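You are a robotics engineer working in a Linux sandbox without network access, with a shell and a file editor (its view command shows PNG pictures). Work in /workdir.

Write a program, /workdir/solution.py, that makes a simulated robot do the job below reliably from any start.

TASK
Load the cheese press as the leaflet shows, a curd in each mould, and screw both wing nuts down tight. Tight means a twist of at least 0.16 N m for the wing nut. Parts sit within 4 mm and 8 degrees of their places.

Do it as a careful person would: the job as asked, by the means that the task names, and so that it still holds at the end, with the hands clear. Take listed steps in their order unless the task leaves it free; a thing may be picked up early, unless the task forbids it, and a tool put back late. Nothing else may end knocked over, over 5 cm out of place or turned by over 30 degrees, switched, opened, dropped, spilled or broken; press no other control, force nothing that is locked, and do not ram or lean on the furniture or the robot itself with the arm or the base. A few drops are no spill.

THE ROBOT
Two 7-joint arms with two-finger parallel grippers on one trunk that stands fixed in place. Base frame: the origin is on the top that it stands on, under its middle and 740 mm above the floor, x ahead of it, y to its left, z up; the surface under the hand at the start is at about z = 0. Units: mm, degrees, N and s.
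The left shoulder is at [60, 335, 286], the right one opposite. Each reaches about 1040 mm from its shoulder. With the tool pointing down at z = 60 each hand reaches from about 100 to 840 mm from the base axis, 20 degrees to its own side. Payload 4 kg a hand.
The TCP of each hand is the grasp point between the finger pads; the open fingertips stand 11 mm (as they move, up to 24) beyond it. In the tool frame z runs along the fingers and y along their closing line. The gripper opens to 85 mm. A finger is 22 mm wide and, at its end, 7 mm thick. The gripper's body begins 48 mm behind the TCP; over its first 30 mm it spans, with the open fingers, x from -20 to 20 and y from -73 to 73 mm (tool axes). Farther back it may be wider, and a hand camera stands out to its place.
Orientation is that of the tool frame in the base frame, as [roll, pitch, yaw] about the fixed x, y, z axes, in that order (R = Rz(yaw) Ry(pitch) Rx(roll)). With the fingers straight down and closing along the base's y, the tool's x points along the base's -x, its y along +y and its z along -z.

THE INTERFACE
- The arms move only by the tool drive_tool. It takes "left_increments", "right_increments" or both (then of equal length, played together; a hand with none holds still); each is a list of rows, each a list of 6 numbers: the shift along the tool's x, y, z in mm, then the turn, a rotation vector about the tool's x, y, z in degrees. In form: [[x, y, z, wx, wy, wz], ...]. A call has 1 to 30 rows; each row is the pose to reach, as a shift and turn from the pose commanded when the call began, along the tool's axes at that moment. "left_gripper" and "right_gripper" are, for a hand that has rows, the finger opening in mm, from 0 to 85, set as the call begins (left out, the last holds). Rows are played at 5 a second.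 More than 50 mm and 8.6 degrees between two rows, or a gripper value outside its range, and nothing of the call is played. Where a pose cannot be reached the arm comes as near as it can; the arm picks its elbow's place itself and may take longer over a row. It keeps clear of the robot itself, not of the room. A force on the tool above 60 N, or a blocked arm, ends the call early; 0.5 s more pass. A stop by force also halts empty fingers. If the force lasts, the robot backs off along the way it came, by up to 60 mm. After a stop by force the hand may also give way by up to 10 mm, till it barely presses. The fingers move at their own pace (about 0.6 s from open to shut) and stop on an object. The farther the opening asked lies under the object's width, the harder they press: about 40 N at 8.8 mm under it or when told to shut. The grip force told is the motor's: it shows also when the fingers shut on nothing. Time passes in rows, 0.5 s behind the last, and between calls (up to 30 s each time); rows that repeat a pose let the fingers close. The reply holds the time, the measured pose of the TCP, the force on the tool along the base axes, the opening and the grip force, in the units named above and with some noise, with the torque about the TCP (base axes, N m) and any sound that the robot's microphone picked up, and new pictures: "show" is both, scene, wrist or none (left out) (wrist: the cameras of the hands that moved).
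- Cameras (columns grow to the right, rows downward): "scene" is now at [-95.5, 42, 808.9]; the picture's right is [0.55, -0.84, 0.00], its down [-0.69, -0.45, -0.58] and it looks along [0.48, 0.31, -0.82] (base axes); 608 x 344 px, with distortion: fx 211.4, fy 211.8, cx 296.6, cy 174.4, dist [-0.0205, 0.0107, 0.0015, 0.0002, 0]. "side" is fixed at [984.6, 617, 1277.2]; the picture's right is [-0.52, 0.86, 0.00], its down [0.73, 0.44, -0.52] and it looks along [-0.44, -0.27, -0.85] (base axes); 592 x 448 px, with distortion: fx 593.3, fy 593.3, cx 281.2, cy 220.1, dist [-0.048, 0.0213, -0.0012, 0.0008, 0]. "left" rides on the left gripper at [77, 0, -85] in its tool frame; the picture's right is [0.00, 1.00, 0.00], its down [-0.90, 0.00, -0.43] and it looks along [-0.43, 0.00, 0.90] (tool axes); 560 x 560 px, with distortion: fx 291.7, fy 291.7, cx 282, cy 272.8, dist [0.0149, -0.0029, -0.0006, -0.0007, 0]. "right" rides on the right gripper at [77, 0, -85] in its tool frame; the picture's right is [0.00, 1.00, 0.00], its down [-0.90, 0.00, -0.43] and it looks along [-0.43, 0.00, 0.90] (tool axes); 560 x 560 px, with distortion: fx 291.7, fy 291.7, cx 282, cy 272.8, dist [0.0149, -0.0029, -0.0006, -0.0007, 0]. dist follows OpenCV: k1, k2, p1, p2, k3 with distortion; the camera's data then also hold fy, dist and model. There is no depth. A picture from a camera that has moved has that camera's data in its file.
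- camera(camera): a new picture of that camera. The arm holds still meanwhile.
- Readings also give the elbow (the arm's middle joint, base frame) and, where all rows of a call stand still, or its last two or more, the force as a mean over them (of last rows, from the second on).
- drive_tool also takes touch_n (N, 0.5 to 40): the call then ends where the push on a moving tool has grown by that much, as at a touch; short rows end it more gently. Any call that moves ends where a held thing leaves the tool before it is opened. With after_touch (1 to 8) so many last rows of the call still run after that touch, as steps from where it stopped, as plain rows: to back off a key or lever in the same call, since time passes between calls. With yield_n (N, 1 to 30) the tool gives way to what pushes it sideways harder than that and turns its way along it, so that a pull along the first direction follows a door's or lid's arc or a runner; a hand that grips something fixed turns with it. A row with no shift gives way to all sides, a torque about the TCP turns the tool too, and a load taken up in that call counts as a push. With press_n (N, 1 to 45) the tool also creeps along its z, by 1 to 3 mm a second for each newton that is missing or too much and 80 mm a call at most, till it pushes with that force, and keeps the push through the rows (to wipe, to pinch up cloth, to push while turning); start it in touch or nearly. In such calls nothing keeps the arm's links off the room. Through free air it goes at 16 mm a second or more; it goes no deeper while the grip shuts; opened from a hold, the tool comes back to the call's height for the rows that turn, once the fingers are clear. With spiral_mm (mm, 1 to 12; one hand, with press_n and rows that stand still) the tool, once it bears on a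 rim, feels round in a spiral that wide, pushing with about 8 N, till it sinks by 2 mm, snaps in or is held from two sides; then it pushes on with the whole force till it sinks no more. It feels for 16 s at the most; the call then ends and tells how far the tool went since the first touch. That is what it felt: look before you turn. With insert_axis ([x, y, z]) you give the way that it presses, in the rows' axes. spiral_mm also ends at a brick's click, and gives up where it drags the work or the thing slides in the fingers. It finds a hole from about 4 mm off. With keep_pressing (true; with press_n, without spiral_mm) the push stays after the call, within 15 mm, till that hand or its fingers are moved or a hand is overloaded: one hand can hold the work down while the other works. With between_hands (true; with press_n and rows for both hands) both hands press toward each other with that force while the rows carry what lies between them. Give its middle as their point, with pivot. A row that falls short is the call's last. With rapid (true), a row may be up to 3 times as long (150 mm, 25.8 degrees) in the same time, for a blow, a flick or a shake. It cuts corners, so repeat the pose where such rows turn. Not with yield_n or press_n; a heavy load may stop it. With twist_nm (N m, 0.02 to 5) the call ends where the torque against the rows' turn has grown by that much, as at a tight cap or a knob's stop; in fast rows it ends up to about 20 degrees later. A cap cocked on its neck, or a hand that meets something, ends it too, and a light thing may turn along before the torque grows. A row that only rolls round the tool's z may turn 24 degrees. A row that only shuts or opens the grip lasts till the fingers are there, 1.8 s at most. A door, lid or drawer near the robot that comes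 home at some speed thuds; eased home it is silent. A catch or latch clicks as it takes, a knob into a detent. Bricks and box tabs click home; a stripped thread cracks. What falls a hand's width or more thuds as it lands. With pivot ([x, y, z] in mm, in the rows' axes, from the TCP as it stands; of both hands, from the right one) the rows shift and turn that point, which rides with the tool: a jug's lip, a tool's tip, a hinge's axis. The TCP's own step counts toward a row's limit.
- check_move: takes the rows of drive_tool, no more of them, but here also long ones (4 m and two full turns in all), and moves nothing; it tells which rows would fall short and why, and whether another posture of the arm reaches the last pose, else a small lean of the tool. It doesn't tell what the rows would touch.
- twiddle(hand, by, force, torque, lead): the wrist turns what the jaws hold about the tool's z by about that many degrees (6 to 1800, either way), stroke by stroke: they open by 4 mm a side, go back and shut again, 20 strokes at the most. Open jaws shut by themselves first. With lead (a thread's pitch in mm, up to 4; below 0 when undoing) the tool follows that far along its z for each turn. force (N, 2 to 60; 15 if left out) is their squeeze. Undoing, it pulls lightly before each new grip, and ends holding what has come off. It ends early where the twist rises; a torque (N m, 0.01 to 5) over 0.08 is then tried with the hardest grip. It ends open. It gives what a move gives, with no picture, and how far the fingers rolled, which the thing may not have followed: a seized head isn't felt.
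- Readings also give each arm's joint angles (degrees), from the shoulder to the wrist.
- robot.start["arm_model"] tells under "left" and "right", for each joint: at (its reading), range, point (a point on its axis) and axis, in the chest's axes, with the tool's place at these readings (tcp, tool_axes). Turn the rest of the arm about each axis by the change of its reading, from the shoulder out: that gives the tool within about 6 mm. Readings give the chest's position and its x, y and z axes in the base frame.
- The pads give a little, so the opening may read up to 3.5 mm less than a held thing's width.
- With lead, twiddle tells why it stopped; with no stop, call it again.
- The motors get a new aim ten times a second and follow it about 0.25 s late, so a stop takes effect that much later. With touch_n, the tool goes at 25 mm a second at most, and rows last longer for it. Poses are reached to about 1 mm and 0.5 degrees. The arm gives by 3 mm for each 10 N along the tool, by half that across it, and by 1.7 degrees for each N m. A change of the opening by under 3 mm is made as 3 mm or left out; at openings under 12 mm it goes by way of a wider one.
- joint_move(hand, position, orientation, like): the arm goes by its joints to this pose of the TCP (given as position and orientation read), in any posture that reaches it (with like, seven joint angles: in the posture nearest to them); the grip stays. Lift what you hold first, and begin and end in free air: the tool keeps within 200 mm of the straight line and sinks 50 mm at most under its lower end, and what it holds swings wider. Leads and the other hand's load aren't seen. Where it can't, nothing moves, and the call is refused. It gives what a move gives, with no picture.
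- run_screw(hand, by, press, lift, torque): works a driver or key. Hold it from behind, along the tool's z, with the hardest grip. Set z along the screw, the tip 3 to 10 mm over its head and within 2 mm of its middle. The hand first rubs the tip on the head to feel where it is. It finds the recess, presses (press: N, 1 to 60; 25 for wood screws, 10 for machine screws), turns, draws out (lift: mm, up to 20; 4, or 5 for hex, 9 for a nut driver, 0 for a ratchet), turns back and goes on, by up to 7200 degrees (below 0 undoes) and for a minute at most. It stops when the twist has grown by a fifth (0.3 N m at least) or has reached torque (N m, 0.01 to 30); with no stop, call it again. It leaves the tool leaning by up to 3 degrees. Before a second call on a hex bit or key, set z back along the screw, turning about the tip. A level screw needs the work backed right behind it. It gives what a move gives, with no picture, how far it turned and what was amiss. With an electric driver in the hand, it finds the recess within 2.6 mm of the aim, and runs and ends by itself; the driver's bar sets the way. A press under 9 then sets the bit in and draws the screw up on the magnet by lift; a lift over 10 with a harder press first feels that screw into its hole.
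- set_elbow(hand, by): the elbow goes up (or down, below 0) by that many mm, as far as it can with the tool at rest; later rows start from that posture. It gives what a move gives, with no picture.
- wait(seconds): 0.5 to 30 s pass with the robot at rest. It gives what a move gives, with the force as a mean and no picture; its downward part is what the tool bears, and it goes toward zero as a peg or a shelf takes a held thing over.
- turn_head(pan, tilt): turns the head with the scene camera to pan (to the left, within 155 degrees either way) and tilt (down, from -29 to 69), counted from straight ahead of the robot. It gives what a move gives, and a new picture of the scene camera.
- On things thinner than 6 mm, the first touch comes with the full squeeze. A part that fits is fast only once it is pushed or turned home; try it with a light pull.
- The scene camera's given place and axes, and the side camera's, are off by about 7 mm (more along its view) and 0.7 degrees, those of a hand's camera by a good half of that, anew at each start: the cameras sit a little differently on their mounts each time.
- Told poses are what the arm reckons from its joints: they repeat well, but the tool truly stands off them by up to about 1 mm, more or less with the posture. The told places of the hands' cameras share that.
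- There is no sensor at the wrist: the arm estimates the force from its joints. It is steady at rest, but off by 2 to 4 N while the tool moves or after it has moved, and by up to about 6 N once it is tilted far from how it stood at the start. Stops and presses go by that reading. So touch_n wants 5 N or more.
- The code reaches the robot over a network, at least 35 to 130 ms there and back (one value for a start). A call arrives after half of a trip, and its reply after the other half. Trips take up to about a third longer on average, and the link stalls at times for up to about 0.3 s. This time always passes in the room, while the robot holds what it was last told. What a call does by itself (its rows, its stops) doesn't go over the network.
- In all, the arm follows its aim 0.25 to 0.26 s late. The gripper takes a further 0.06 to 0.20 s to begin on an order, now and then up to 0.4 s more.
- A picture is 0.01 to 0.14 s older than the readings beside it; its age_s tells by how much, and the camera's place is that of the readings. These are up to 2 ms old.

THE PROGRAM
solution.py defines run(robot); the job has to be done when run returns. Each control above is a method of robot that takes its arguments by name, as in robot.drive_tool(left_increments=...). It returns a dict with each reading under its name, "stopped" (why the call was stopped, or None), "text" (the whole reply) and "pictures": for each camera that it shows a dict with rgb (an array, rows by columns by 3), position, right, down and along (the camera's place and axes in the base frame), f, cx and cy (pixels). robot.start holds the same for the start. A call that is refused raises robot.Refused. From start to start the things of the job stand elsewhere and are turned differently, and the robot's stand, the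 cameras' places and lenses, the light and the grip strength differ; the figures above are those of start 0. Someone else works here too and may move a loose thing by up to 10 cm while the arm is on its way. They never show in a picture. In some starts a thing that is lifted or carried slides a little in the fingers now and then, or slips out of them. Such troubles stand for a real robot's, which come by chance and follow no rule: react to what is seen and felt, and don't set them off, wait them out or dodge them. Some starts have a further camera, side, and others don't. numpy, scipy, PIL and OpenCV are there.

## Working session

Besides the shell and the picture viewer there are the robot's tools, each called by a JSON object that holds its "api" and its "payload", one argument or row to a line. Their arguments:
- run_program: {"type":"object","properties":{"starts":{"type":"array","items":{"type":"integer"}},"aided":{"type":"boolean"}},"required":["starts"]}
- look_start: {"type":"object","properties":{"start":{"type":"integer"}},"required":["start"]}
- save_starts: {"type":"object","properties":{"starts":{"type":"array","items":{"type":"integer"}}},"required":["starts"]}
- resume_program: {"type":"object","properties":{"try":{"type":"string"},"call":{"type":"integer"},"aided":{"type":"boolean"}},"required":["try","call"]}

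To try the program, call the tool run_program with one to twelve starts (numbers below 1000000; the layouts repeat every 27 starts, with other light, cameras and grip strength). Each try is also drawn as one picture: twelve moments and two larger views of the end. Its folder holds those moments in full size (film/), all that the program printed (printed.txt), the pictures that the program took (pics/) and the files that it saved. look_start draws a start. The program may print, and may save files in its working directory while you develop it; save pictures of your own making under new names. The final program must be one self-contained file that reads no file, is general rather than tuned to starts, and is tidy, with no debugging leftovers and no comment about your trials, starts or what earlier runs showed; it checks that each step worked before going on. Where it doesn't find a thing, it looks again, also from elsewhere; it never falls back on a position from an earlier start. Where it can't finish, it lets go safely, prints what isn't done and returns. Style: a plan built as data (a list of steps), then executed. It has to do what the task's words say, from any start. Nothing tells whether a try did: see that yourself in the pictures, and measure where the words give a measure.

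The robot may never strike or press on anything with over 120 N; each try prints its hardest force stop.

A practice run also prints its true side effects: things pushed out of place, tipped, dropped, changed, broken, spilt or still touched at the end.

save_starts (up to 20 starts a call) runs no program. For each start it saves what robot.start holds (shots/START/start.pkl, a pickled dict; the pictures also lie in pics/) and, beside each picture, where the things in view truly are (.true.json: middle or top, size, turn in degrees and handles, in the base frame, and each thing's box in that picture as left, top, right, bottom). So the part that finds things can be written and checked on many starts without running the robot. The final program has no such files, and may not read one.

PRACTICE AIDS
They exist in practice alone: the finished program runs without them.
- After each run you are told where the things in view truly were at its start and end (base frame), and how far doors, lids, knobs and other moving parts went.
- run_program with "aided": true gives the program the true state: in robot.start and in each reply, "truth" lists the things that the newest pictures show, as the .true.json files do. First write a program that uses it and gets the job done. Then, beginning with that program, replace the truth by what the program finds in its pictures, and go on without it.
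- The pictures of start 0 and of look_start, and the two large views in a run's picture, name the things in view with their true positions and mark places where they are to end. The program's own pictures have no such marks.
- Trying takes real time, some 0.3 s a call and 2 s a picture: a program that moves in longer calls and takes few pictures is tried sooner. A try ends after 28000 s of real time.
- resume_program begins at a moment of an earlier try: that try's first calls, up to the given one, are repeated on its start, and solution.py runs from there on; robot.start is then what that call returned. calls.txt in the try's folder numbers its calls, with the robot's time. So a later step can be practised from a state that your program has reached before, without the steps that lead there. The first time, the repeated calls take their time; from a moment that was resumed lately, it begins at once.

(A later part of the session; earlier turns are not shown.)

```bash
cd /workdir && cat src/c_shapes.py src/e_scene.py
```

```text
# ---------------------------------------------------------------- the shapes of things

def disc(radius, x=0.0, y=0.0, sides=36):
    return level(np.arange(sides) * 360 / sides)[:, :2] * radius / np.cos(np.pi / sides) + [x, y]


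def oblong(half_x, half_y, x=0.0, y=0.0, corner=0.0):
    signs = np.array([[1, -1], [1, 1], [-1, 1], [-1, -1]])
    if corner:
        arcs = level(np.linspace(-90, 0, 4) + np.arange(0, 360, 90)[:, None])[..., :2]
        return (signs[:, None] * [half_x - corner, half_y - corner] + corner * arcs).reshape(-1, 2) + [x, y]
    return signs * [half_x, half_y] + np.array([x, y])


class Solid:
    """A convex prism, perhaps with holes. Its edges are sampled as a point and the normals of the two faces."""

    def __init__(self, outline, low, high, holes=(), edges="all", place=np.eye(4), spacing=6.0, bevel=0.0, bulge=0.0,
                 paint=None):
        a = np.c_[outline, np.zeros(len(outline))]
        b = np.roll(a, -1, axis=0)
        sides = unit(np.cross(b - a, UP))
        self.corners = carry(place, np.r_[a + low * UP, a + high * UP])
        self.normals = np.r_[sides, [UP, -UP]] @ place[:3, :3].T
        self.offsets = (self.corners @ self.normals.T).max(0)
        self.middle = (self.corners.min(0) + self.corners.max(0)) / 2
        self.radius = np.linalg.norm(self.corners - self.middle, axis=1).max()
        self.holes, self.skin, self.paint = holes, 0.4 + bevel + bulge, paint
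        lines = [(p + high * UP, q + high * UP, UP, n) for p, q, n in zip(a, b, sides)] if edges != "none" else []
        if edges == "all":
            lines += [(p + low * UP, q + low * UP, -UP, n) for p, q, n in zip(a, b, sides)]
            lines += [(p + low * UP, p + high * UP, m, n) for p, m, n in zip(a, np.roll(sides, 1, axis=0), sides)]
        samples = []
        for p, q, m, n in lines:
            count = int(np.ceil(np.linalg.norm(q - p) / spacing))
            inset = (bevel * (m + n) + bulge * n) * (m @ n < 0.5)
            samples += [(p + (q - p) * (i + 0.5) / count - inset, m, n) for i in range(count)]
        self.edges = np.reshape(samples, (-1, 3, 3)) @ place[:3, :3].T
        self.edges[:, 0] += place[:3, 3]
        for hole in holes:
            rims = hole.edges[np.abs(hole.edges[:, 1] @ place[:3, 2]) > 0.9]
            self.edges = np.r_[self.edges, rims * np.array([1, 1, -1])[:, None]]

    def distance(self, points):
        distance = (points @ self.normals.T - self.offsets).max(-1)
        for hole in self.holes:
            distance = np.maximum(distance, -hole.bore_distance(points))
        return distance

    def bore(self):
        """The faces of a hole, which is open at its top."""
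        return np.delete(self.normals, -2, axis=0), np.delete(self.offsets, -2)

    def bore_distance(self, points):
        normals, offsets = self.bore()
        return (points @ normals.T - offsets).max(-1)

    def hides(self, origin, points):
        def passage(normals, offsets):
            rate = (points - origin) @ normals.T
            share = (offsets - normals @ origin) / np.where(rate == 0, 1e-9, rate)
            return np.where(rate < 0, share, 0).max(1), np.minimum(np.where(rate >= 0, share, 1).min(1), 1)

        enter, leave = passage(self.normals, self.offsets - self.skin)
        hidden = enter < leave
        for hole in self.holes:
            normals, offsets = hole.bore()
            first, last = passage(normals, offsets + 0.4)
            hidden &= (first > enter) | (last < leave)
        return hidden


def tube(outer, inner, low, high, floor=None, edges="all", x=0.0):
    bore = Solid(disc(inner, x), low if floor is None else floor, high, edges=edges if floor is None else "top")
    return Solid(disc(outer, x), low, high, [bore], edges)


UPRIGHT, ON_SIDE, UPSIDE_DOWN = np.eye(3), turn([0, 90, 0]), turn([0, 180, 0])


@dataclass(eq=False)
class Kind:
    """A kind of thing, in its own axes, with the origin in the middle of its underside."""
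    name: str
    paint: str
    solids: list
    rests: list             # ways to lie: a rotation, the height of what is seen best, and the paint there
    period: float = 0.0     # the turn about its own z after which it looks the same; 0 if it is round
    count: int = 1
    reversible: bool = False

    @cached_property
    def corners(self):
        return np.concatenate([solid.corners for solid in self.solids])

    @cached_property
    def middle(self):
        return (self.corners.min(0) + self.corners.max(0)) / 2

    @cached_property
    def radius(self):
        return np.linalg.norm(self.corners - self.middle, axis=1).max()

    @cached_property
    def tilts(self):
        """The angles from upright at which it can rest."""
        tilts = [np.degrees(np.arccos(rotation[2, 2])) for rotation, _, _ in self.rests]
        return [0.0, *tilts, 180.0 * self.reversible]

    @cached_property
    def exposed(self):
        points = np.concatenate([solid.edges[:, 0] for solid in self.solids])
        return sum(solid.distance(points) < 0.2 for solid in self.solids) < 2

    @cached_property
    def edges(self):
        return np.concatenate([solid.edges for solid in self.solids])[self.exposed]

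    @cached_property
    def feelers(self):
        """Points on its edges and all over its underside, too close together for a rod to pass between them."""
        spans = zip(self.corners.min(0)[:2], self.corners.max(0)[:2])
        underside = [(x, y, 0) for x, y in product(*(np.linspace(a, b, int((b - a) / 14) + 2)[1:-1] for a, b in spans))]
        return np.r_[self.edges[::max(1, len(self.edges) // 90), 0], self.corners[::max(1, len(self.corners) // 24)], underside]

    @cached_property
    def edge_tones(self):
        return np.array([TONES[solid.paint or self.paint] for solid in self.solids for _ in solid.edges])[self.exposed]

    def resting(self, rotation, x, y, yaw, support=0.0):
        rotation = turn(yaw * UP) @ rotation
        middle = rotation @ self.middle
        return pose_of([x - middle[0], y - middle[1], support - (self.corners @ rotation[2]).min()], rotation)


@dataclass(eq=False)
class Thing:
    kind: Kind
    pose: np.ndarray
    score: float = 0.0      # the share of its edges that the pictures show
    look: float = 1.0       # how well its paint and outline matched in the search
    sight: float = 0.0      # how many points on its edges the pictures could show

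    @property
    def middle(self):
        return carry(self.pose, self.kind.middle)

    @property
    def axis(self):
        return self.pose[:3, 2]

    @property
    def tilt(self):
        return float(np.degrees(np.arccos(np.clip(self.axis[2], -1, 1))))

    @property
    def corners(self):
        return carry(self.pose, self.kind.corners)

    def turned(self, by):
        return replace(self, pose=nudged(self.pose, self.middle, np.r_[0, 0, 0, by]))

    def reversed(self):
        return self.turned(180 * self.pose[:3, 0])

    def distance(self, points, within=60.0):
        """How far the points lie from the thing; exact enough up to the given distance."""
        points = carry(inverse(self.pose), points)
        distance = np.full(points.shape[:-1], within, float)
        for solid in self.kind.solids:
            near = np.linalg.norm(points - solid.middle, axis=-1) < solid.radius + within
            if near.any():
                distance[near] = np.minimum(distance[near], solid.distance(points[near]))
        return distance

    def hides(self, origin, points):
        hidden = np.zeros(len(points), bool)
        if np.linalg.norm(np.cross(unit(points - origin), self.middle - origin), axis=1).min() < self.kind.radius:
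            back = inverse(self.pose)
            for solid in self.kind.solids:
                hidden |= solid.hides(carry(back, origin), carry(back, points))
        return hidden


ROD_X, ROD_TOP, MOULD_X = 112.0, 217.0, 40.0
WING = np.array([[9.5, 5], [20, 10], [24, 19], [20.5, 24], [15, 24], [8.5, 12.5]])
SHEET = pose_of([0, -96, 0], turn([62, 0, 0]))

BASE = Kind("press base", "wood", [
    Solid(oblong(140, 70), 0, 35, spacing=8, bevel=0.3),
    *[Solid(disc(4, x, sides=16), 35, ROD_TOP, edges="none") for x in (-ROD_X, ROD_X)],
    *[Solid(disc(11, x, sides=24), 35, 39, edges="top", paint="bare") for x in (-ROD_X, ROD_X)],
], [(UPRIGHT, 35, "wood")], period=180)
TRAY = Kind("whey tray", "steel", [
    Solid(oblong(85, 45, corner=8), 0, 20, [Solid(oblong(82.3, 42.3, corner=5.3), 4, 20, edges="top")],
          edges="top", bevel=0.4),
], [(UPRIGHT, 20, "ridge")], period=180)
MOULD = Kind("mould", "white", [tube(29, 26, 0, 70, floor=4)],
             [(UPRIGHT, 70, "ridge"), (ON_SIDE, 29, "white"), (UPSIDE_DOWN, 70, "white")], count=2)
CURD = Kind("curd", "white", [Solid(disc(23.5), 0, 54, bulge=1.3)],
            [(UPRIGHT, 54, "white"), (ON_SIDE, 23, "cream")], count=2, reversible=True)
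FOLLOWER = Kind("follower", "blue", [Solid(disc(25), 0, 12), Solid(disc(11.8), 12, 44)],
                [(UPRIGHT, 12, "blue"), (turn([0, 112.4, 0]), 20, "blue"), (UPSIDE_DOWN, 40, "blue")], count=2)
BAR = Kind("pressing bar", "red", [
    Solid(oblong(130, 18), 0, 20, [Solid(disc(6, x, sides=16), 0, 20, edges="top") for x in (-ROD_X, ROD_X)],
          spacing=8, bevel=0.3),
], [(UPRIGHT, 20, "red"), (turn([90, 0, 0]), 36, "red")], period=180, reversible=True)
SPRING = Kind("spring", "coil", [tube(9, 6.7, 0, 38.7)], [(UPRIGHT, 38.7, "ridge"), (ON_SIDE, 9, "busy")], count=2, reversible=True)
WASHER = Kind("washer", "white", [tube(14, 5.2, 0, 8)], [(UPRIGHT, 8, "white"), (ON_SIDE, 14, "white")], count=2, reversible=True)
NUT = Kind("wing nut", "brass", [
    Solid(disc(9.5, sides=24), 0, 12.5),
    *[Solid(WING, -2.2, 2.2, place=pose_of(rotation=turn([0, 0, yaw]) @ turn([90, 0, 0])), spacing=3) for yaw in (0, 180)],
], [(turn([tilt, 0, 0]), height, "brass") for tilt, height in ((90, 10), (0, 14), (122.4, 9), (180, 14))], period=180, count=2)
SLATE = Kind("slate", "slate", [Solid(oblong(80, 40), 0, 8, edges="top")], [(UPRIGHT, 8, "slate")], period=180)
PEG_BOARD = Kind("peg board", "wood", [
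    Solid(oblong(105, 28), 0, 8, edges="top"),
    *[Solid(disc(4.5, x, sides=8), 8, 24, edges="none") for x in (-75, -25, 25, 75)],
], [(UPRIGHT, 8, "wood")], period=180)
LEAFLET = Kind("leaflet", "white", [
    Solid(oblong(210, 148.5, y=148.5), -3, 0, edges="top", place=SHEET, spacing=15),
    Solid([[-92, 0], [97, 0], [44, 258]], -170, 170, edges="none", place=pose_of(rotation=turn([0, 0, 90]) @ turn([90, 0, 0]))),
], [])
MAST = Kind("mast", "", [
    Solid(disc(48, sides=16), 0, 90, edges="none"),
    Solid(oblong(85, 28, x=-30), 85, 135, edges="none"),
    Solid(oblong(20, 18), 0, 520, edges="none", place=pose_of([5, 0, 125], turn([0, -6, 0]))),
], [])
COLUMN = Kind("column", "", [Solid(disc(55, sides=16), 0, 350, edges="none")], [])


# ---------------------------------------------------------------- what stands where

SMALL_PARTS = (FOLLOWER, CURD, MOULD, NUT, WASHER, SPRING)
BOARDS = (SLATE, PEG_BOARD)
LEAST_MERIT = 0.17
TABLE_BOUNDS = (-200, -1000), (1300, 1000)


def clash(thing, others):
    """How deep the thing would reach into the others."""
    depth, points = -1.0, np.r_[thing.corners, [thing.middle]]
    for other in others:
        apart = np.linalg.norm(other.middle - thing.middle)
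        if other.kind is thing.kind and apart < 0.8 * thing.kind.radius:
            return np.inf
        if apart < other.kind.radius + thing.kind.radius:
            depth = max(depth, -other.distance(points, 1).min(), -thing.distance(other.middle[None], 1)[0])
    return depth


def merit(thing):
    return thing.score * thing.look


def rock(thing, views, others):
    """Tries whether the thing fits the views better when it leans on something."""
    views = [view for view in views if view.shows(thing.corners).any()]
    top = np.r_[thing.middle[:2], thing.corners[:, 2].max()]
    tries = [replace(thing, pose=nudged(thing.pose, top, np.r_[0, 0, 2, 18 * level(way)])) for way in range(0, 360, 60)]
    for other in tries:
        fit([other], views, others, LOOSE, (5, 3, 2, 2))
        other.score -= 0.02
    return max([thing, *tries], key=merit)


def drain_holes(mould, views):
    """How clearly the views show a ring of dark spots just over the mould's floor."""
    normals = level(np.arange(0, 360, 4)) @ mould.pose[:3, :3].T
    points = mould.pose[:3, 3] + 29 * normals + np.arange(6, 13)[:, None, None] * mould.axis
    dips = [np.zeros(100)]
    for view in views:
        brightness = sample(view.tones, view.project(points)[0])[..., 0]
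        beside = np.minimum(np.roll(brightness, 2, 1), np.roll(brightness, -2, 1))
        facing = (unit(view.pose[:3, 3] - points) * normals).sum(-1) > 0.5
        dips.append((beside - brightness)[facing & view.shows(points)])
    return min(0.2, 30 * np.clip(np.concatenate(dips) - 0.02, 0, 0.2).mean())


def coils(spring, views, others):
    """How well fine texture fills the spring's outline in the views and leaves the strips beside it bare."""
    along, across = (grid.ravel() for grid in np.meshgrid(np.linspace(-16, 16, 7), (-16, -5, 0, 5, 16)))
    sums, counts, beside = np.zeros(2), np.ones(2), (np.abs(across) > 9).astype(int)
    for view in views:
        origin = view.pose[:3, 3]
        points = spring.middle + np.c_[along, across] @ [spring.axis, unit(np.cross(spring.axis, origin - spring.middle))]
        weight = view.shows(points) * (300 / np.linalg.norm(origin - spring.middle)) ** 4
        for other in others:        # some things show such texture themselves, also from behind the spring
            weight *= ~other.hides(origin, points + (other.kind in (MOULD, SPRING, WASHER)) * (points - origin))
        sums += np.bincount(beside, weight * sample(view.tones, view.project(points)[0])[:, 3])
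        counts += np.bincount(beside, weight)
    return sums / counts @ [1, -1]


def right_way_round(thing, views, others):
    """The thing, turned end for end where it is a mould that fits the views better so, or where its ends are alike."""
    other = thing.reversed()
    if thing.kind is MOULD:
        fit([other], views, others, on_level(1, FIXED), (2, 2))
        return max(thing, other, key=lambda mould: mould.score + drain_holes(mould, views))
    return other if thing.kind.reversible and thing.tilt > 100 else thing


def spot(kind, chart, others, where, rests=None, supports=(0.0,), slack=LOOSE, reaches=(5, 3, 2, 2)):
    """Things of this kind in the chart's views, the likeliest first."""
    guesses = [guess for rest in rests or kind.rests for support in supports
               for guess in chart.guesses(kind, rest, support, kind.count + 1, where)]
    guesses = [guess for guess in sorted(guesses, key=lambda guess: -guess.look) if clash(guess, others) < 9][:10]
    for guess in guesses:
        fit([guess], [view for view in chart.views if view.shows(guess.corners).any()], others, slack, reaches)
        if kind is SPRING and guess.tilt > 10:
            guess.look = coils(guess, chart.views, others)
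    found = []
    for guess in sorted(guesses, key=merit, reverse=True):
        if len(found) < kind.count and merit(guess) > LEAST_MERIT / 2 and clash(guess, found) < 4.5:
            if kind in SMALL_PARTS and kind is not SPRING and (guess.score < 0.7 or 5 < guess.tilt % 90 < 85):
                guess = rock(guess, chart.views, others)
            if merit(guess) > LEAST_MERIT and clash(guess, [*others, *found]) < 4.5:
                found.append(right_way_round(guess, chart.views, others))
    return found


def spot_leaflet(views, others):
    """The leaflet on its stand: a slanted sheet that all views show as white, with nothing white round it."""
    chart = Chart(views, *TABLE_BOUNDS, others, cell=8)
    across, along = np.meshgrid([-228, *np.linspace(-198, 198, 9), 228], [-18, *np.linspace(12, 285, 6), 315])
    points = carry(SHEET, np.stack([across, along, 0 * along], -1))
    signs = np.where((np.abs(across) < 210) & (np.abs(along - 148) < 148), 1, -1)
    layers = [blur(chart.layer("white", row[0, 2]), 1) for row in points]
    places = np.c_[chart.cells().reshape(-1, 2), np.zeros(layers[3].size)][np.argsort(-blur(layers[3], 12).ravel())[:3000]]
    guesses = []
    for rotation in turn(np.arange(0, 360, 5)[:, None] * UP):
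        looks = sum(chart.at(layer, places[:, None] + row @ rotation.T) @ sign for layer, row, sign in zip(layers, points, signs))
        guesses.append(Thing(LEAFLET, pose_of(places[looks.argmax()], rotation), look=looks.max() / (signs > 0).sum()))
    guesses = sorted(guesses, key=lambda guess: -guess.look)[:8]
    for guess in guesses:
        fit([guess], views, others, on_level(), (20, 12, 8, 5, 3, 3))
    return max(guesses, key=merit)


class Scene:
    """All that is known to stand on the table."""

    def __init__(self, shoulders):
        self.robot = [Thing(MAST, np.eye(4))] + [Thing(COLUMN, pose_of(shoulder * [1, 1, 0])) for shoulder in shoulders]
        self.things, self.placed, self.missed = [], {}, []
        self.grid, self.margin = Chart([], *TABLE_BOUNDS, cell=4), None

    def of(self, *kinds):
        return [thing for thing in self.things if thing.kind in kinds]

    def loose(self, *kinds):
        return [thing for thing in self.of(*kinds) if thing not in self.placed.values()]

    def besides(self, *things):
        return [thing for thing in self.robot + self.things if thing not in things]

    def missing(self):
        return [kind for kind in (BASE, LEAFLET, TRAY, BAR, *SMALL_PARTS) if len(self.of(kind)) < kind.count]

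    def on_table(self, points):
        """How far inside the table's edge the points lie."""
        return self.grid.at(self.margin, points)

    def take_stock(self, views, eyes):
        """Finds everything in a round of views, and learns on the way how the cameras sit."""
        self.things = []
        near = [view for view in views if view.on_hand]
        chart = Chart(near, *TABLE_BOUNDS, self.robot, self.grid.cell)
        table, self.margin = chart.table(), chart.inside_table()
        for kind in (BASE, BAR, FOLLOWER, *BOARDS):
            guesses = chart.guesses(kind, kind.rests[0], 0, kind.count, table & chart.vacant(self.things))
            self.things += [guess for guess in guesses if guess.look > 0.35]
        fit(self.things, views, self.robot, on_level(), (14, 10, 6, 4, 3, 2), eyes)
        self.things = [thing for thing in self.things if thing.score > 0.35]
        leaflet, cells = spot_leaflet(views, self.robot), chart.cells()[table]
        self.things = self.of(BASE, *BOARDS) + ([leaflet] if leaflet.look > 0.1 else [])
        chart = Chart(near, cells.min(0), cells.max(0), self.robot + self.of(LEAFLET))
        table = chart.table()
        for kind in (BAR, *SMALL_PARTS[:-1], TRAY, SPRING):
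            where = table & chart.vacant([thing for thing in self.things if thing.kind not in BOARDS])
            self.things += spot(kind, chart, self.besides(), where, kind.rests[:2 if kind in SMALL_PARTS else 1],
                                (0, 8) if kind in SMALL_PARTS else (0,))
        flat = [thing for thing in self.things if self.lay_flat(thing) and thing.kind not in (SPRING, NUT, LEAFLET)]
        fit(flat, views, self.besides(*flat), on_level(), (3, 2, 2), eyes)
        for thing in self.of(*SMALL_PARTS):
            self.refine(thing, near)

    def heights(self, thing):
        """The heights of the level surfaces that the thing could rest on."""
        heights = [0.0]
        for other in self.besides(thing, *self.robot):
            for solid in other.kind.solids if other.tilt < 5 else ():
                top = carry(other.pose, solid.corners)[:, 2].max()
                if other.distance(np.array([[*thing.middle[:2], top - 1]]))[0] < 0:
                    heights.append(top)
                heights += [carry(other.pose, hole.corners)[:, 2].min() for hole in solid.holes
                            if hole.bore_distance(carry(inverse(other.pose), thing.middle)) < 0]
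        return np.array(heights)

    def flattened(self, thing):
        """The thing as it would rest freely on what is under it."""
        tilt = min(thing.kind.tilts, key=lambda tilt: abs(tilt - thing.tilt))
        flat, wings = thing, thing.pose[:3, 0]
        if thing.kind is NUT and tilt > 100:
            flat = flat.turned(swing(wings, level(bearing(wings))))
        flat = flat.turned(swing(flat.axis, turn(tilt * level(bearing(flat.axis) + 90)) @ UP))
        gaps = self.heights(thing) - flat.corners[:, 2].min()
        return Thing(thing.kind, shifted(flat.pose, gaps[np.abs(gaps).argmin()] * UP))

    def lay_flat(self, thing):
        """Sets the thing exactly on what it rests on, unless it seems to lean on something."""
        flat = self.flattened(thing)
        if flat.axis @ thing.axis < 0.9:
            return False
        outline = carry(flat.pose, flat.kind.edges[:, 0]) * [1, 1, 0] + 4 * UP
        alone = all(other.distance(outline, 5.0).min() > 3 for other in self.besides(thing))
        rise = flat.corners[:, 2] - thing.corners[:, 2]
        if alone or (np.ptp(rise) < 5.5 and abs(rise.mean()) < 3):
            thing.pose = flat.pose
        return thing.pose is flat.pose

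    def refine(self, thing, views, reaches=(3, 2, 2)):
        """Fits a loose thing to the views, flat or leaning. Returns whether they show it."""
        others, lead = self.besides(thing), 0.2 if self.lay_flat(thing) else 0.04
        flat, leaning = self.flattened(thing), replace(thing)
        roll = 10 if thing.kind is NUT and abs(flat.tilt - 90) < 1 else FIXED
        fit([flat], views, others, (30, 30, FIXED, roll, FIXED, 30), reaches, axes=turn(bearing(flat.axis) * UP))
        fit([leaning], views, others, (30, 30, 1, 4, 4, 30) if thing.kind in SMALL_PARTS else on_level(), reaches)
        lowest = leaning.corners[:, 2].min()
        if lowest < 5 and thing.kind in SMALL_PARTS:
            leaning.pose = shifted(leaning.pose, -lowest * UP)
            fit([leaning], views, others, (30, 30, FIXED, 0.3, 0.3, 30), reaches)
        best = right_way_round(flat if flat.score + lead > leaning.score else leaning, views, others)
        thing.pose, thing.score = best.pose, best.score
        return thing.score + coils(thing, views, others) > 0.8 if thing.kind is SPRING else thing.score > 0.42

    def fit_press(self, views, support):
        """Fits the press with all that is on it to the views, and then the support alone, which has some play.
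        Returns False if the views should show the press and don't."""
        groups = []
        for slack, reaches in ((0.3, (5, 3, 2, 2)), (10, (16, 10, 5, 3, 2))):
            groups.append([replace(thing) for thing in self.placed.values()])
            fit(groups[-1], views, self.besides(*self.placed.values()), on_level(slack, slack), reaches, as_one=True)
        still, pushed = ([thing.score for thing in group] for group in groups)
        if max(*still, *pushed) < 0.4:
            return max(thing.sight for thing in groups[0]) < 25
        self.relocate(self.placed["base"], groups[int(sum(pushed) > 1.15 * sum(still))][0].pose)
        if support.kind is not BASE:
            seen = replace(support)
            fit([seen], views, self.besides(support), on_level(0.15, 0.1), (3, 2, 2))
            if seen.score > 0.45:
                support.pose = seen.pose
        return True

    def relocate(self, thing, pose):
        """Notes a new pose of a thing. What is fitted to the press goes along with its base."""
        if thing.kind is BASE:
            if pose[:3, 0] @ thing.pose[:3, 0] < 0:
                pose = pose @ pose_of(rotation=turn(180 * UP))
            for part in self.placed.values():
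                if part is not thing:
                    part.pose = pose @ inverse(thing.pose) @ part.pose
        thing.pose = pose

    def search(self, kind, views, around, radius, instead=None):
        """Looks for a thing of this kind that isn't among the known ones, in any way that it may have come to rest.
        A find counts for less where such a thing has been missed before."""
        chart = Chart(views, around[:2] - radius, around[:2] + radius, self.robot + self.of(LEAFLET))
        where = self.on_table(chart.cells()) > 0
        others = self.besides(instead, *(self.placed.values() if kind is BASE else ()))
        if kind is BASE:
            return max(spot(kind, chart, others, where, None, (0,), on_level(), (14, 8, 5, 3, 2)), key=merit, default=None)
        found = spot(kind, chart, others, where, None, (0, 8), LOOSE, (8, 5, 3, 2))
        on_press = where & ~chart.vacant(self.of(BASE))
        if on_press.any():
            tops = {round(thing.corners[:, 2].max() / 6) * 6 for thing in self.placed.values() if thing.kind is not BASE}
            found += spot(kind, chart, others, on_press, None, (37, *tops), LOOSE, (8, 5, 3, 2))
        for thing in found:
            thing.look *= 0.6 ** sum(gone.kind is kind and np.linalg.norm(gone.middle - thing.middle) < 8 for gone in self.missed)
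        return max(found, key=merit, default=None)
```

```bash
cd /workdir && cat hook.py drop.py; for r in 128 131 132 130; do echo == $r; cat runs/041_start$r/printed.txt | cut -c1-150; done
```

```text
import pickle, sys, time, traceback
np.set_printoptions(suppress=True, precision=1, linewidth=220)
_N={'cheese follower':FOLLOWER,'cheese mould':MOULD,'cheese press base':BASE,'coil spring':SPRING,'fresh curd':CURD,'leaflet':LEAFLET,'pressing bar':BAR,'thick washer':WASHER,'whey tray':TRAY,'wing nut':NUT,'slate board':SLATE,'peg board':PEG_BOARD}
class _D: trail=[]; calls=0; pics=0; truth=[]; states=[]; job=None; f=None; t=0
def _log(*a):
    if _D.f is None: _D.f=open('log.txt','w')
    _D.f.write(f'[{_D.calls} p{_D.pics} {_D.t:.0f}s] '+' '.join(f'{x:.2f}' if isinstance(x,float) else str(x) for x in a)+'\n'); _D.f.flush()
_print=print
def print(*a):
    _log('PRINT',*a)
    if not str(a[0]).endswith(': done'): _print(*a)
_call=Link.call
def _c(self,name,**k):
    r=_call(self,name,**k); _D.calls+=1; _D.t=r.get('time',_D.t)
    if r.get('pictures'): _D.pics+=1; _D.truth=r.get('truth',[])
    if r.get('stopped'): _log('  stop',r['stopped'][:70],'z',[r[s+'_position'][2] for s in('left','right')])
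    if name=='check_move' and 'fall short' in r['text']: _log('  check',r['text'][:300])
    _D.trail.append({'name':name,'args':{a:b for a,b in k.items() if 'incre' not in a},**{a:b for a,b in r.items() if a not in('pictures','truth','text')},**({'text':r['text']} if name=='set_elbow' else {})})
    for key in r:
        if 'sound' in key or 'heard' in key: _log('  sound',r[key])
    return r
Link.call=_c
def _err(th):
    c=[t for t in _D.truth if _N[t['name']] is th.kind]
    if not c: return ''
    t=min(c,key=lambda t:np.linalg.norm(th.middle-t['centre']))
    m=th.middle if th.kind is not BASE else np.r_[th.middle[:2],t['centre'][2]]
    return f"err {m-t['centre']} ttilt {t['tilt']}"+(f" dyaw {(bearing(th.pose[:3,0])-t['yaw']+45)%90-45:.1f}" if th.kind.period else '')
_look=Bench.look
def _l(self):
    v=_look(self); sc=self.scene; names={id(t):n for n,t in sc.placed.items()}; fr=sys._getframe(1); st=[]
    while fr: st.append(fr.f_code.co_name); fr=fr.f_back
    _D.states.append(dict(call=_D.calls,pic=_D.pics,by=[s for s in st if s[0] not in'_<'][:3],side=self.working.side,tool=v.tool,mount=v.eye.mount.copy(),tints=None,
        things=[(t.kind.name,t.pose.copy(),names.get(id(t))) for t in sc.things],held=self.grasp and (self.grasp.part.kind.name,self.grasp.held.copy()),truth=_D.truth,step=getattr(_D,'step',None)))
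    pickle.dump(_D.states,open('states.pkl','wb')) if _D.pics%25==0 else 0
    return v
Bench.look=_l
def _wrap(cls,name,before=None,after=None):
    f=getattr(cls,name)
    def _g(self,*a,**k):
        b=before(self,*a,**k) if before else None
        r=f(self,*a,**k)
        if after: after(self,r,b,*a,**k)
        return r
    setattr(cls,name,_g)
def _adv(s,step): _D.step=step.name; _log('=====',step)
_wrap(Job,'fit_part',_adv); _wrap(Job,'tighten',_adv,lambda s,r,b,step:_log(' tight',r,s.scene.placed[step.name].pose[:3,3]))
_wrap(Bench,'survey',None,lambda s,r,b:_log('survey',len(s.scene.things),[k.name for k in s.scene.missing()],[e.mount[:3,3] for e in s.eyes.values()]))
_wrap(Planner,'choose',None,lambda s,r,b,*a:r and _log('plan',r.grasp.arm.side,r.grasp.part.middle,'tilt',round(r.grasp.part.tilt),'hl',np.array(heading_and_lean(r.grasp.pose)),'final' if r.final else r.goal[:3,3],'hl',np.array(heading_and_lean(r.goal)),float(r.cost)))
_wrap(Scene,'refine',lambda s,t,*a:t.middle,lambda s,r,b,t,v,*a:_D.states and _D.states[-1]['by'][0]=='approach' and len(a)>0 and _log(' refine',t.kind.name,float(t.score),t.middle-b,'tilt',float(t.tilt),_err(t)))
_wrap(Hands,'pick',None,lambda s,r,b,*a:_log(' picked w',s.working.width,'F',s.working.reading('grasp_force'),'strain',float(s.working.strain())))
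_fit=fit
def fit(things,*a,**k):
    _fit(things,*a,**k); _D.scores=[*getattr(_D,'scores',[])[-14:],[t.score for t in things]]
_sih=seen_in_hand
def seen_in_hand(load,view,m):
    p=_sih(load,view,m); sc=[x[0] for x in _D.scores[-len(m)-1:]]
    _log(' hold',float(sc[0]),*[float(max([0]+[c for c,h in zip(sc[1:],m) if h[i]])) for i in (1,0,2)],'d',carry(p,load.kind.middle)-load.middle,'rot',Rotation.from_matrix(p[:3,:3]@load.pose[:3,:3].T).as_rotvec(degrees=True),_err(Thing(load.kind,view.tool@p))); return p
_wrap(Scene,'fit_press',lambda s,v,u:u.middle,lambda s,r,b,v,u:_log(' press',r,*[f'{max(x):.2f}/{sum(x):.2f}' for x in _D.scores[-2-(r and u.kind is not BASE):]],u.kind.name,'d',(u.middle-b)[:2],_err(u)))
_wrap(Hands,'lower',None,lambda s,r,b,*a,**k:(abs(r)>.01 or k) and _log(' lower',k,float(r),'F',s.working.reading('ft_force')))
_wrap(Hands,'offer',None,lambda s,r,b,*a,**k:r or _log(' OFFER failed'))
_wrap(Job,'seated',None,lambda s,r,b,step,p,v:_log(' seated',len(v),float(r.score),r.pose[:3,3]-s.planner.seat(step)[:3,3],_err(r)))
_rock=rock
def rock(t,*a):
    r=_rock(t,*a)
    if sys._getframe(1).f_code.co_name=='in_place': _log(' askew',float(r.score),r.middle-t.middle,float(r.tilt))
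    return r
_wrap(Hands,'start_thread',None,lambda s,r,b,*a:_log(' thread',r,s.working.pose[:3,3],s.working.reading('ft_force')))
_wrap(Arm,'roll',None,lambda s,r,b,by,*a,**k:(by>0 or by==-10) and _log(' roll',float(by),'Tz',s.reading('wrist_torque')[2],'w',s.width,'q7',s.reading('joint angles')[6],s.reading('ft_force')))
_wrap(Arm,'play',None,lambda s,r,b,p,*a,**k:k.get('rest')==3 and sys._getframe(2).f_code.co_name=='start_thread' and _log('  rest',s.pose[:3,3],s.reading('ft_force')))
_wrap(Scene,'search',None,lambda s,r,b,kind,v,around,radius,*a:_log(' search',kind.name,len(v),radius,r and (r.middle,round(r.tilt),round(r.score,2),round(r.look,2),_err(r))))
_co=Job.carry_out
def _co2(s):
    try: _co(s)
    except Trouble: raise
    except Exception: _log(traceback.format_exc()); _print(traceback.format_exc()[-600:]); raise
Job.carry_out=_co2
_run=run
def run(robot):
    t0=time.process_time()
    try: _run(robot)
    except Exception: _log(traceback.format_exc()); _print(traceback.format_exc()[-600:])
    finally:
        pickle.dump(_D.states,open('states.pkl','wb')); pickle.dump(_D.trail,open('trail.pkl','wb')); _log('END cpu',time.process_time()-t0)

_travel=Bench.travel; _dropped=set(); _rng=np.random.default_rng()
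def _t(self,arm,goal,opening=None):
    g=self.grasp
    if g and _D.step not in _dropped and sys._getframe(2).f_code.co_name=='fit_part' and _rng.uniform()<(.3 if g.part.kind in(NUT,CURD) else .5):
        _dropped.add(_D.step); poses=self.way_to(goal,g.hold.width); k=int(_rng.integers(3,10)); poses=poses[:k]
        far=poses
        tilt=_rng.uniform(0,7 if g.part.kind in(TRAY,BAR) else 22)*level(_rng.uniform(0,360)); end=nudged(far[-1],far[-1][:3,3],np.r_[0,0,0,tilt])
        arm.follow(far+straight(far[-1],end)); _log(' INJECT drop',g.part.kind.name,(arm.pose@g.held)[:3,3],tilt)
        arm.grip(g.hold.width+14); arm.move(far[-1]); arm.grip(0) if 0 else 0
        raise Dropped('injected')
    elif g: _dropped.add(_D.step) if g.part.kind is not NUT else 0
    return _travel(self,arm,goal,opening)
Bench.travel=_t
== 128
Stopped: the whey tray was not found. Not done: fit the tray, fit the first mould, fit the second mould, fit the first curd, fit the second curd, fit 
== 131
fit the tray: the whey tray is not where it was
fit the tray: injected
Stopped: the whey tray was not found. Not done: fit the tray, fit the first mould, fit the second mould, fit the first curd, fit the second curd, fit 
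== 132
fit the first mould: injected
fit the second curd: injected
fit the first follower: the follower is not where it was
fit the second follower: injected
fit the bar: stopped in row 5 (right hand): the held thing left the tool; the commanded pose is now the measured one
fit the bar: stopped in row 11 (left hand): the held thing left the tool; the commanded pose is now the measured one
fit the bar: it lies otherwise than was thought
fit the bar: the pressing bar is not where it was
fit the bar: it lies otherwise than was thought
fit the bar: it lies otherwise than was thought
Stopped: no way was found to fit the bar. Not done: fit the bar, fit the first spring, fit the second spring, fit the first washer, fit the second was
== 130
fit the tray: injected
fit the first mould: injected
fit the second mould: injected
fit the first follower: it lies otherwise than was thought
fit the first follower: injected
fit the second follower: injected
fit the second washer: injected
The press is loaded and both wing nuts are tight.
```

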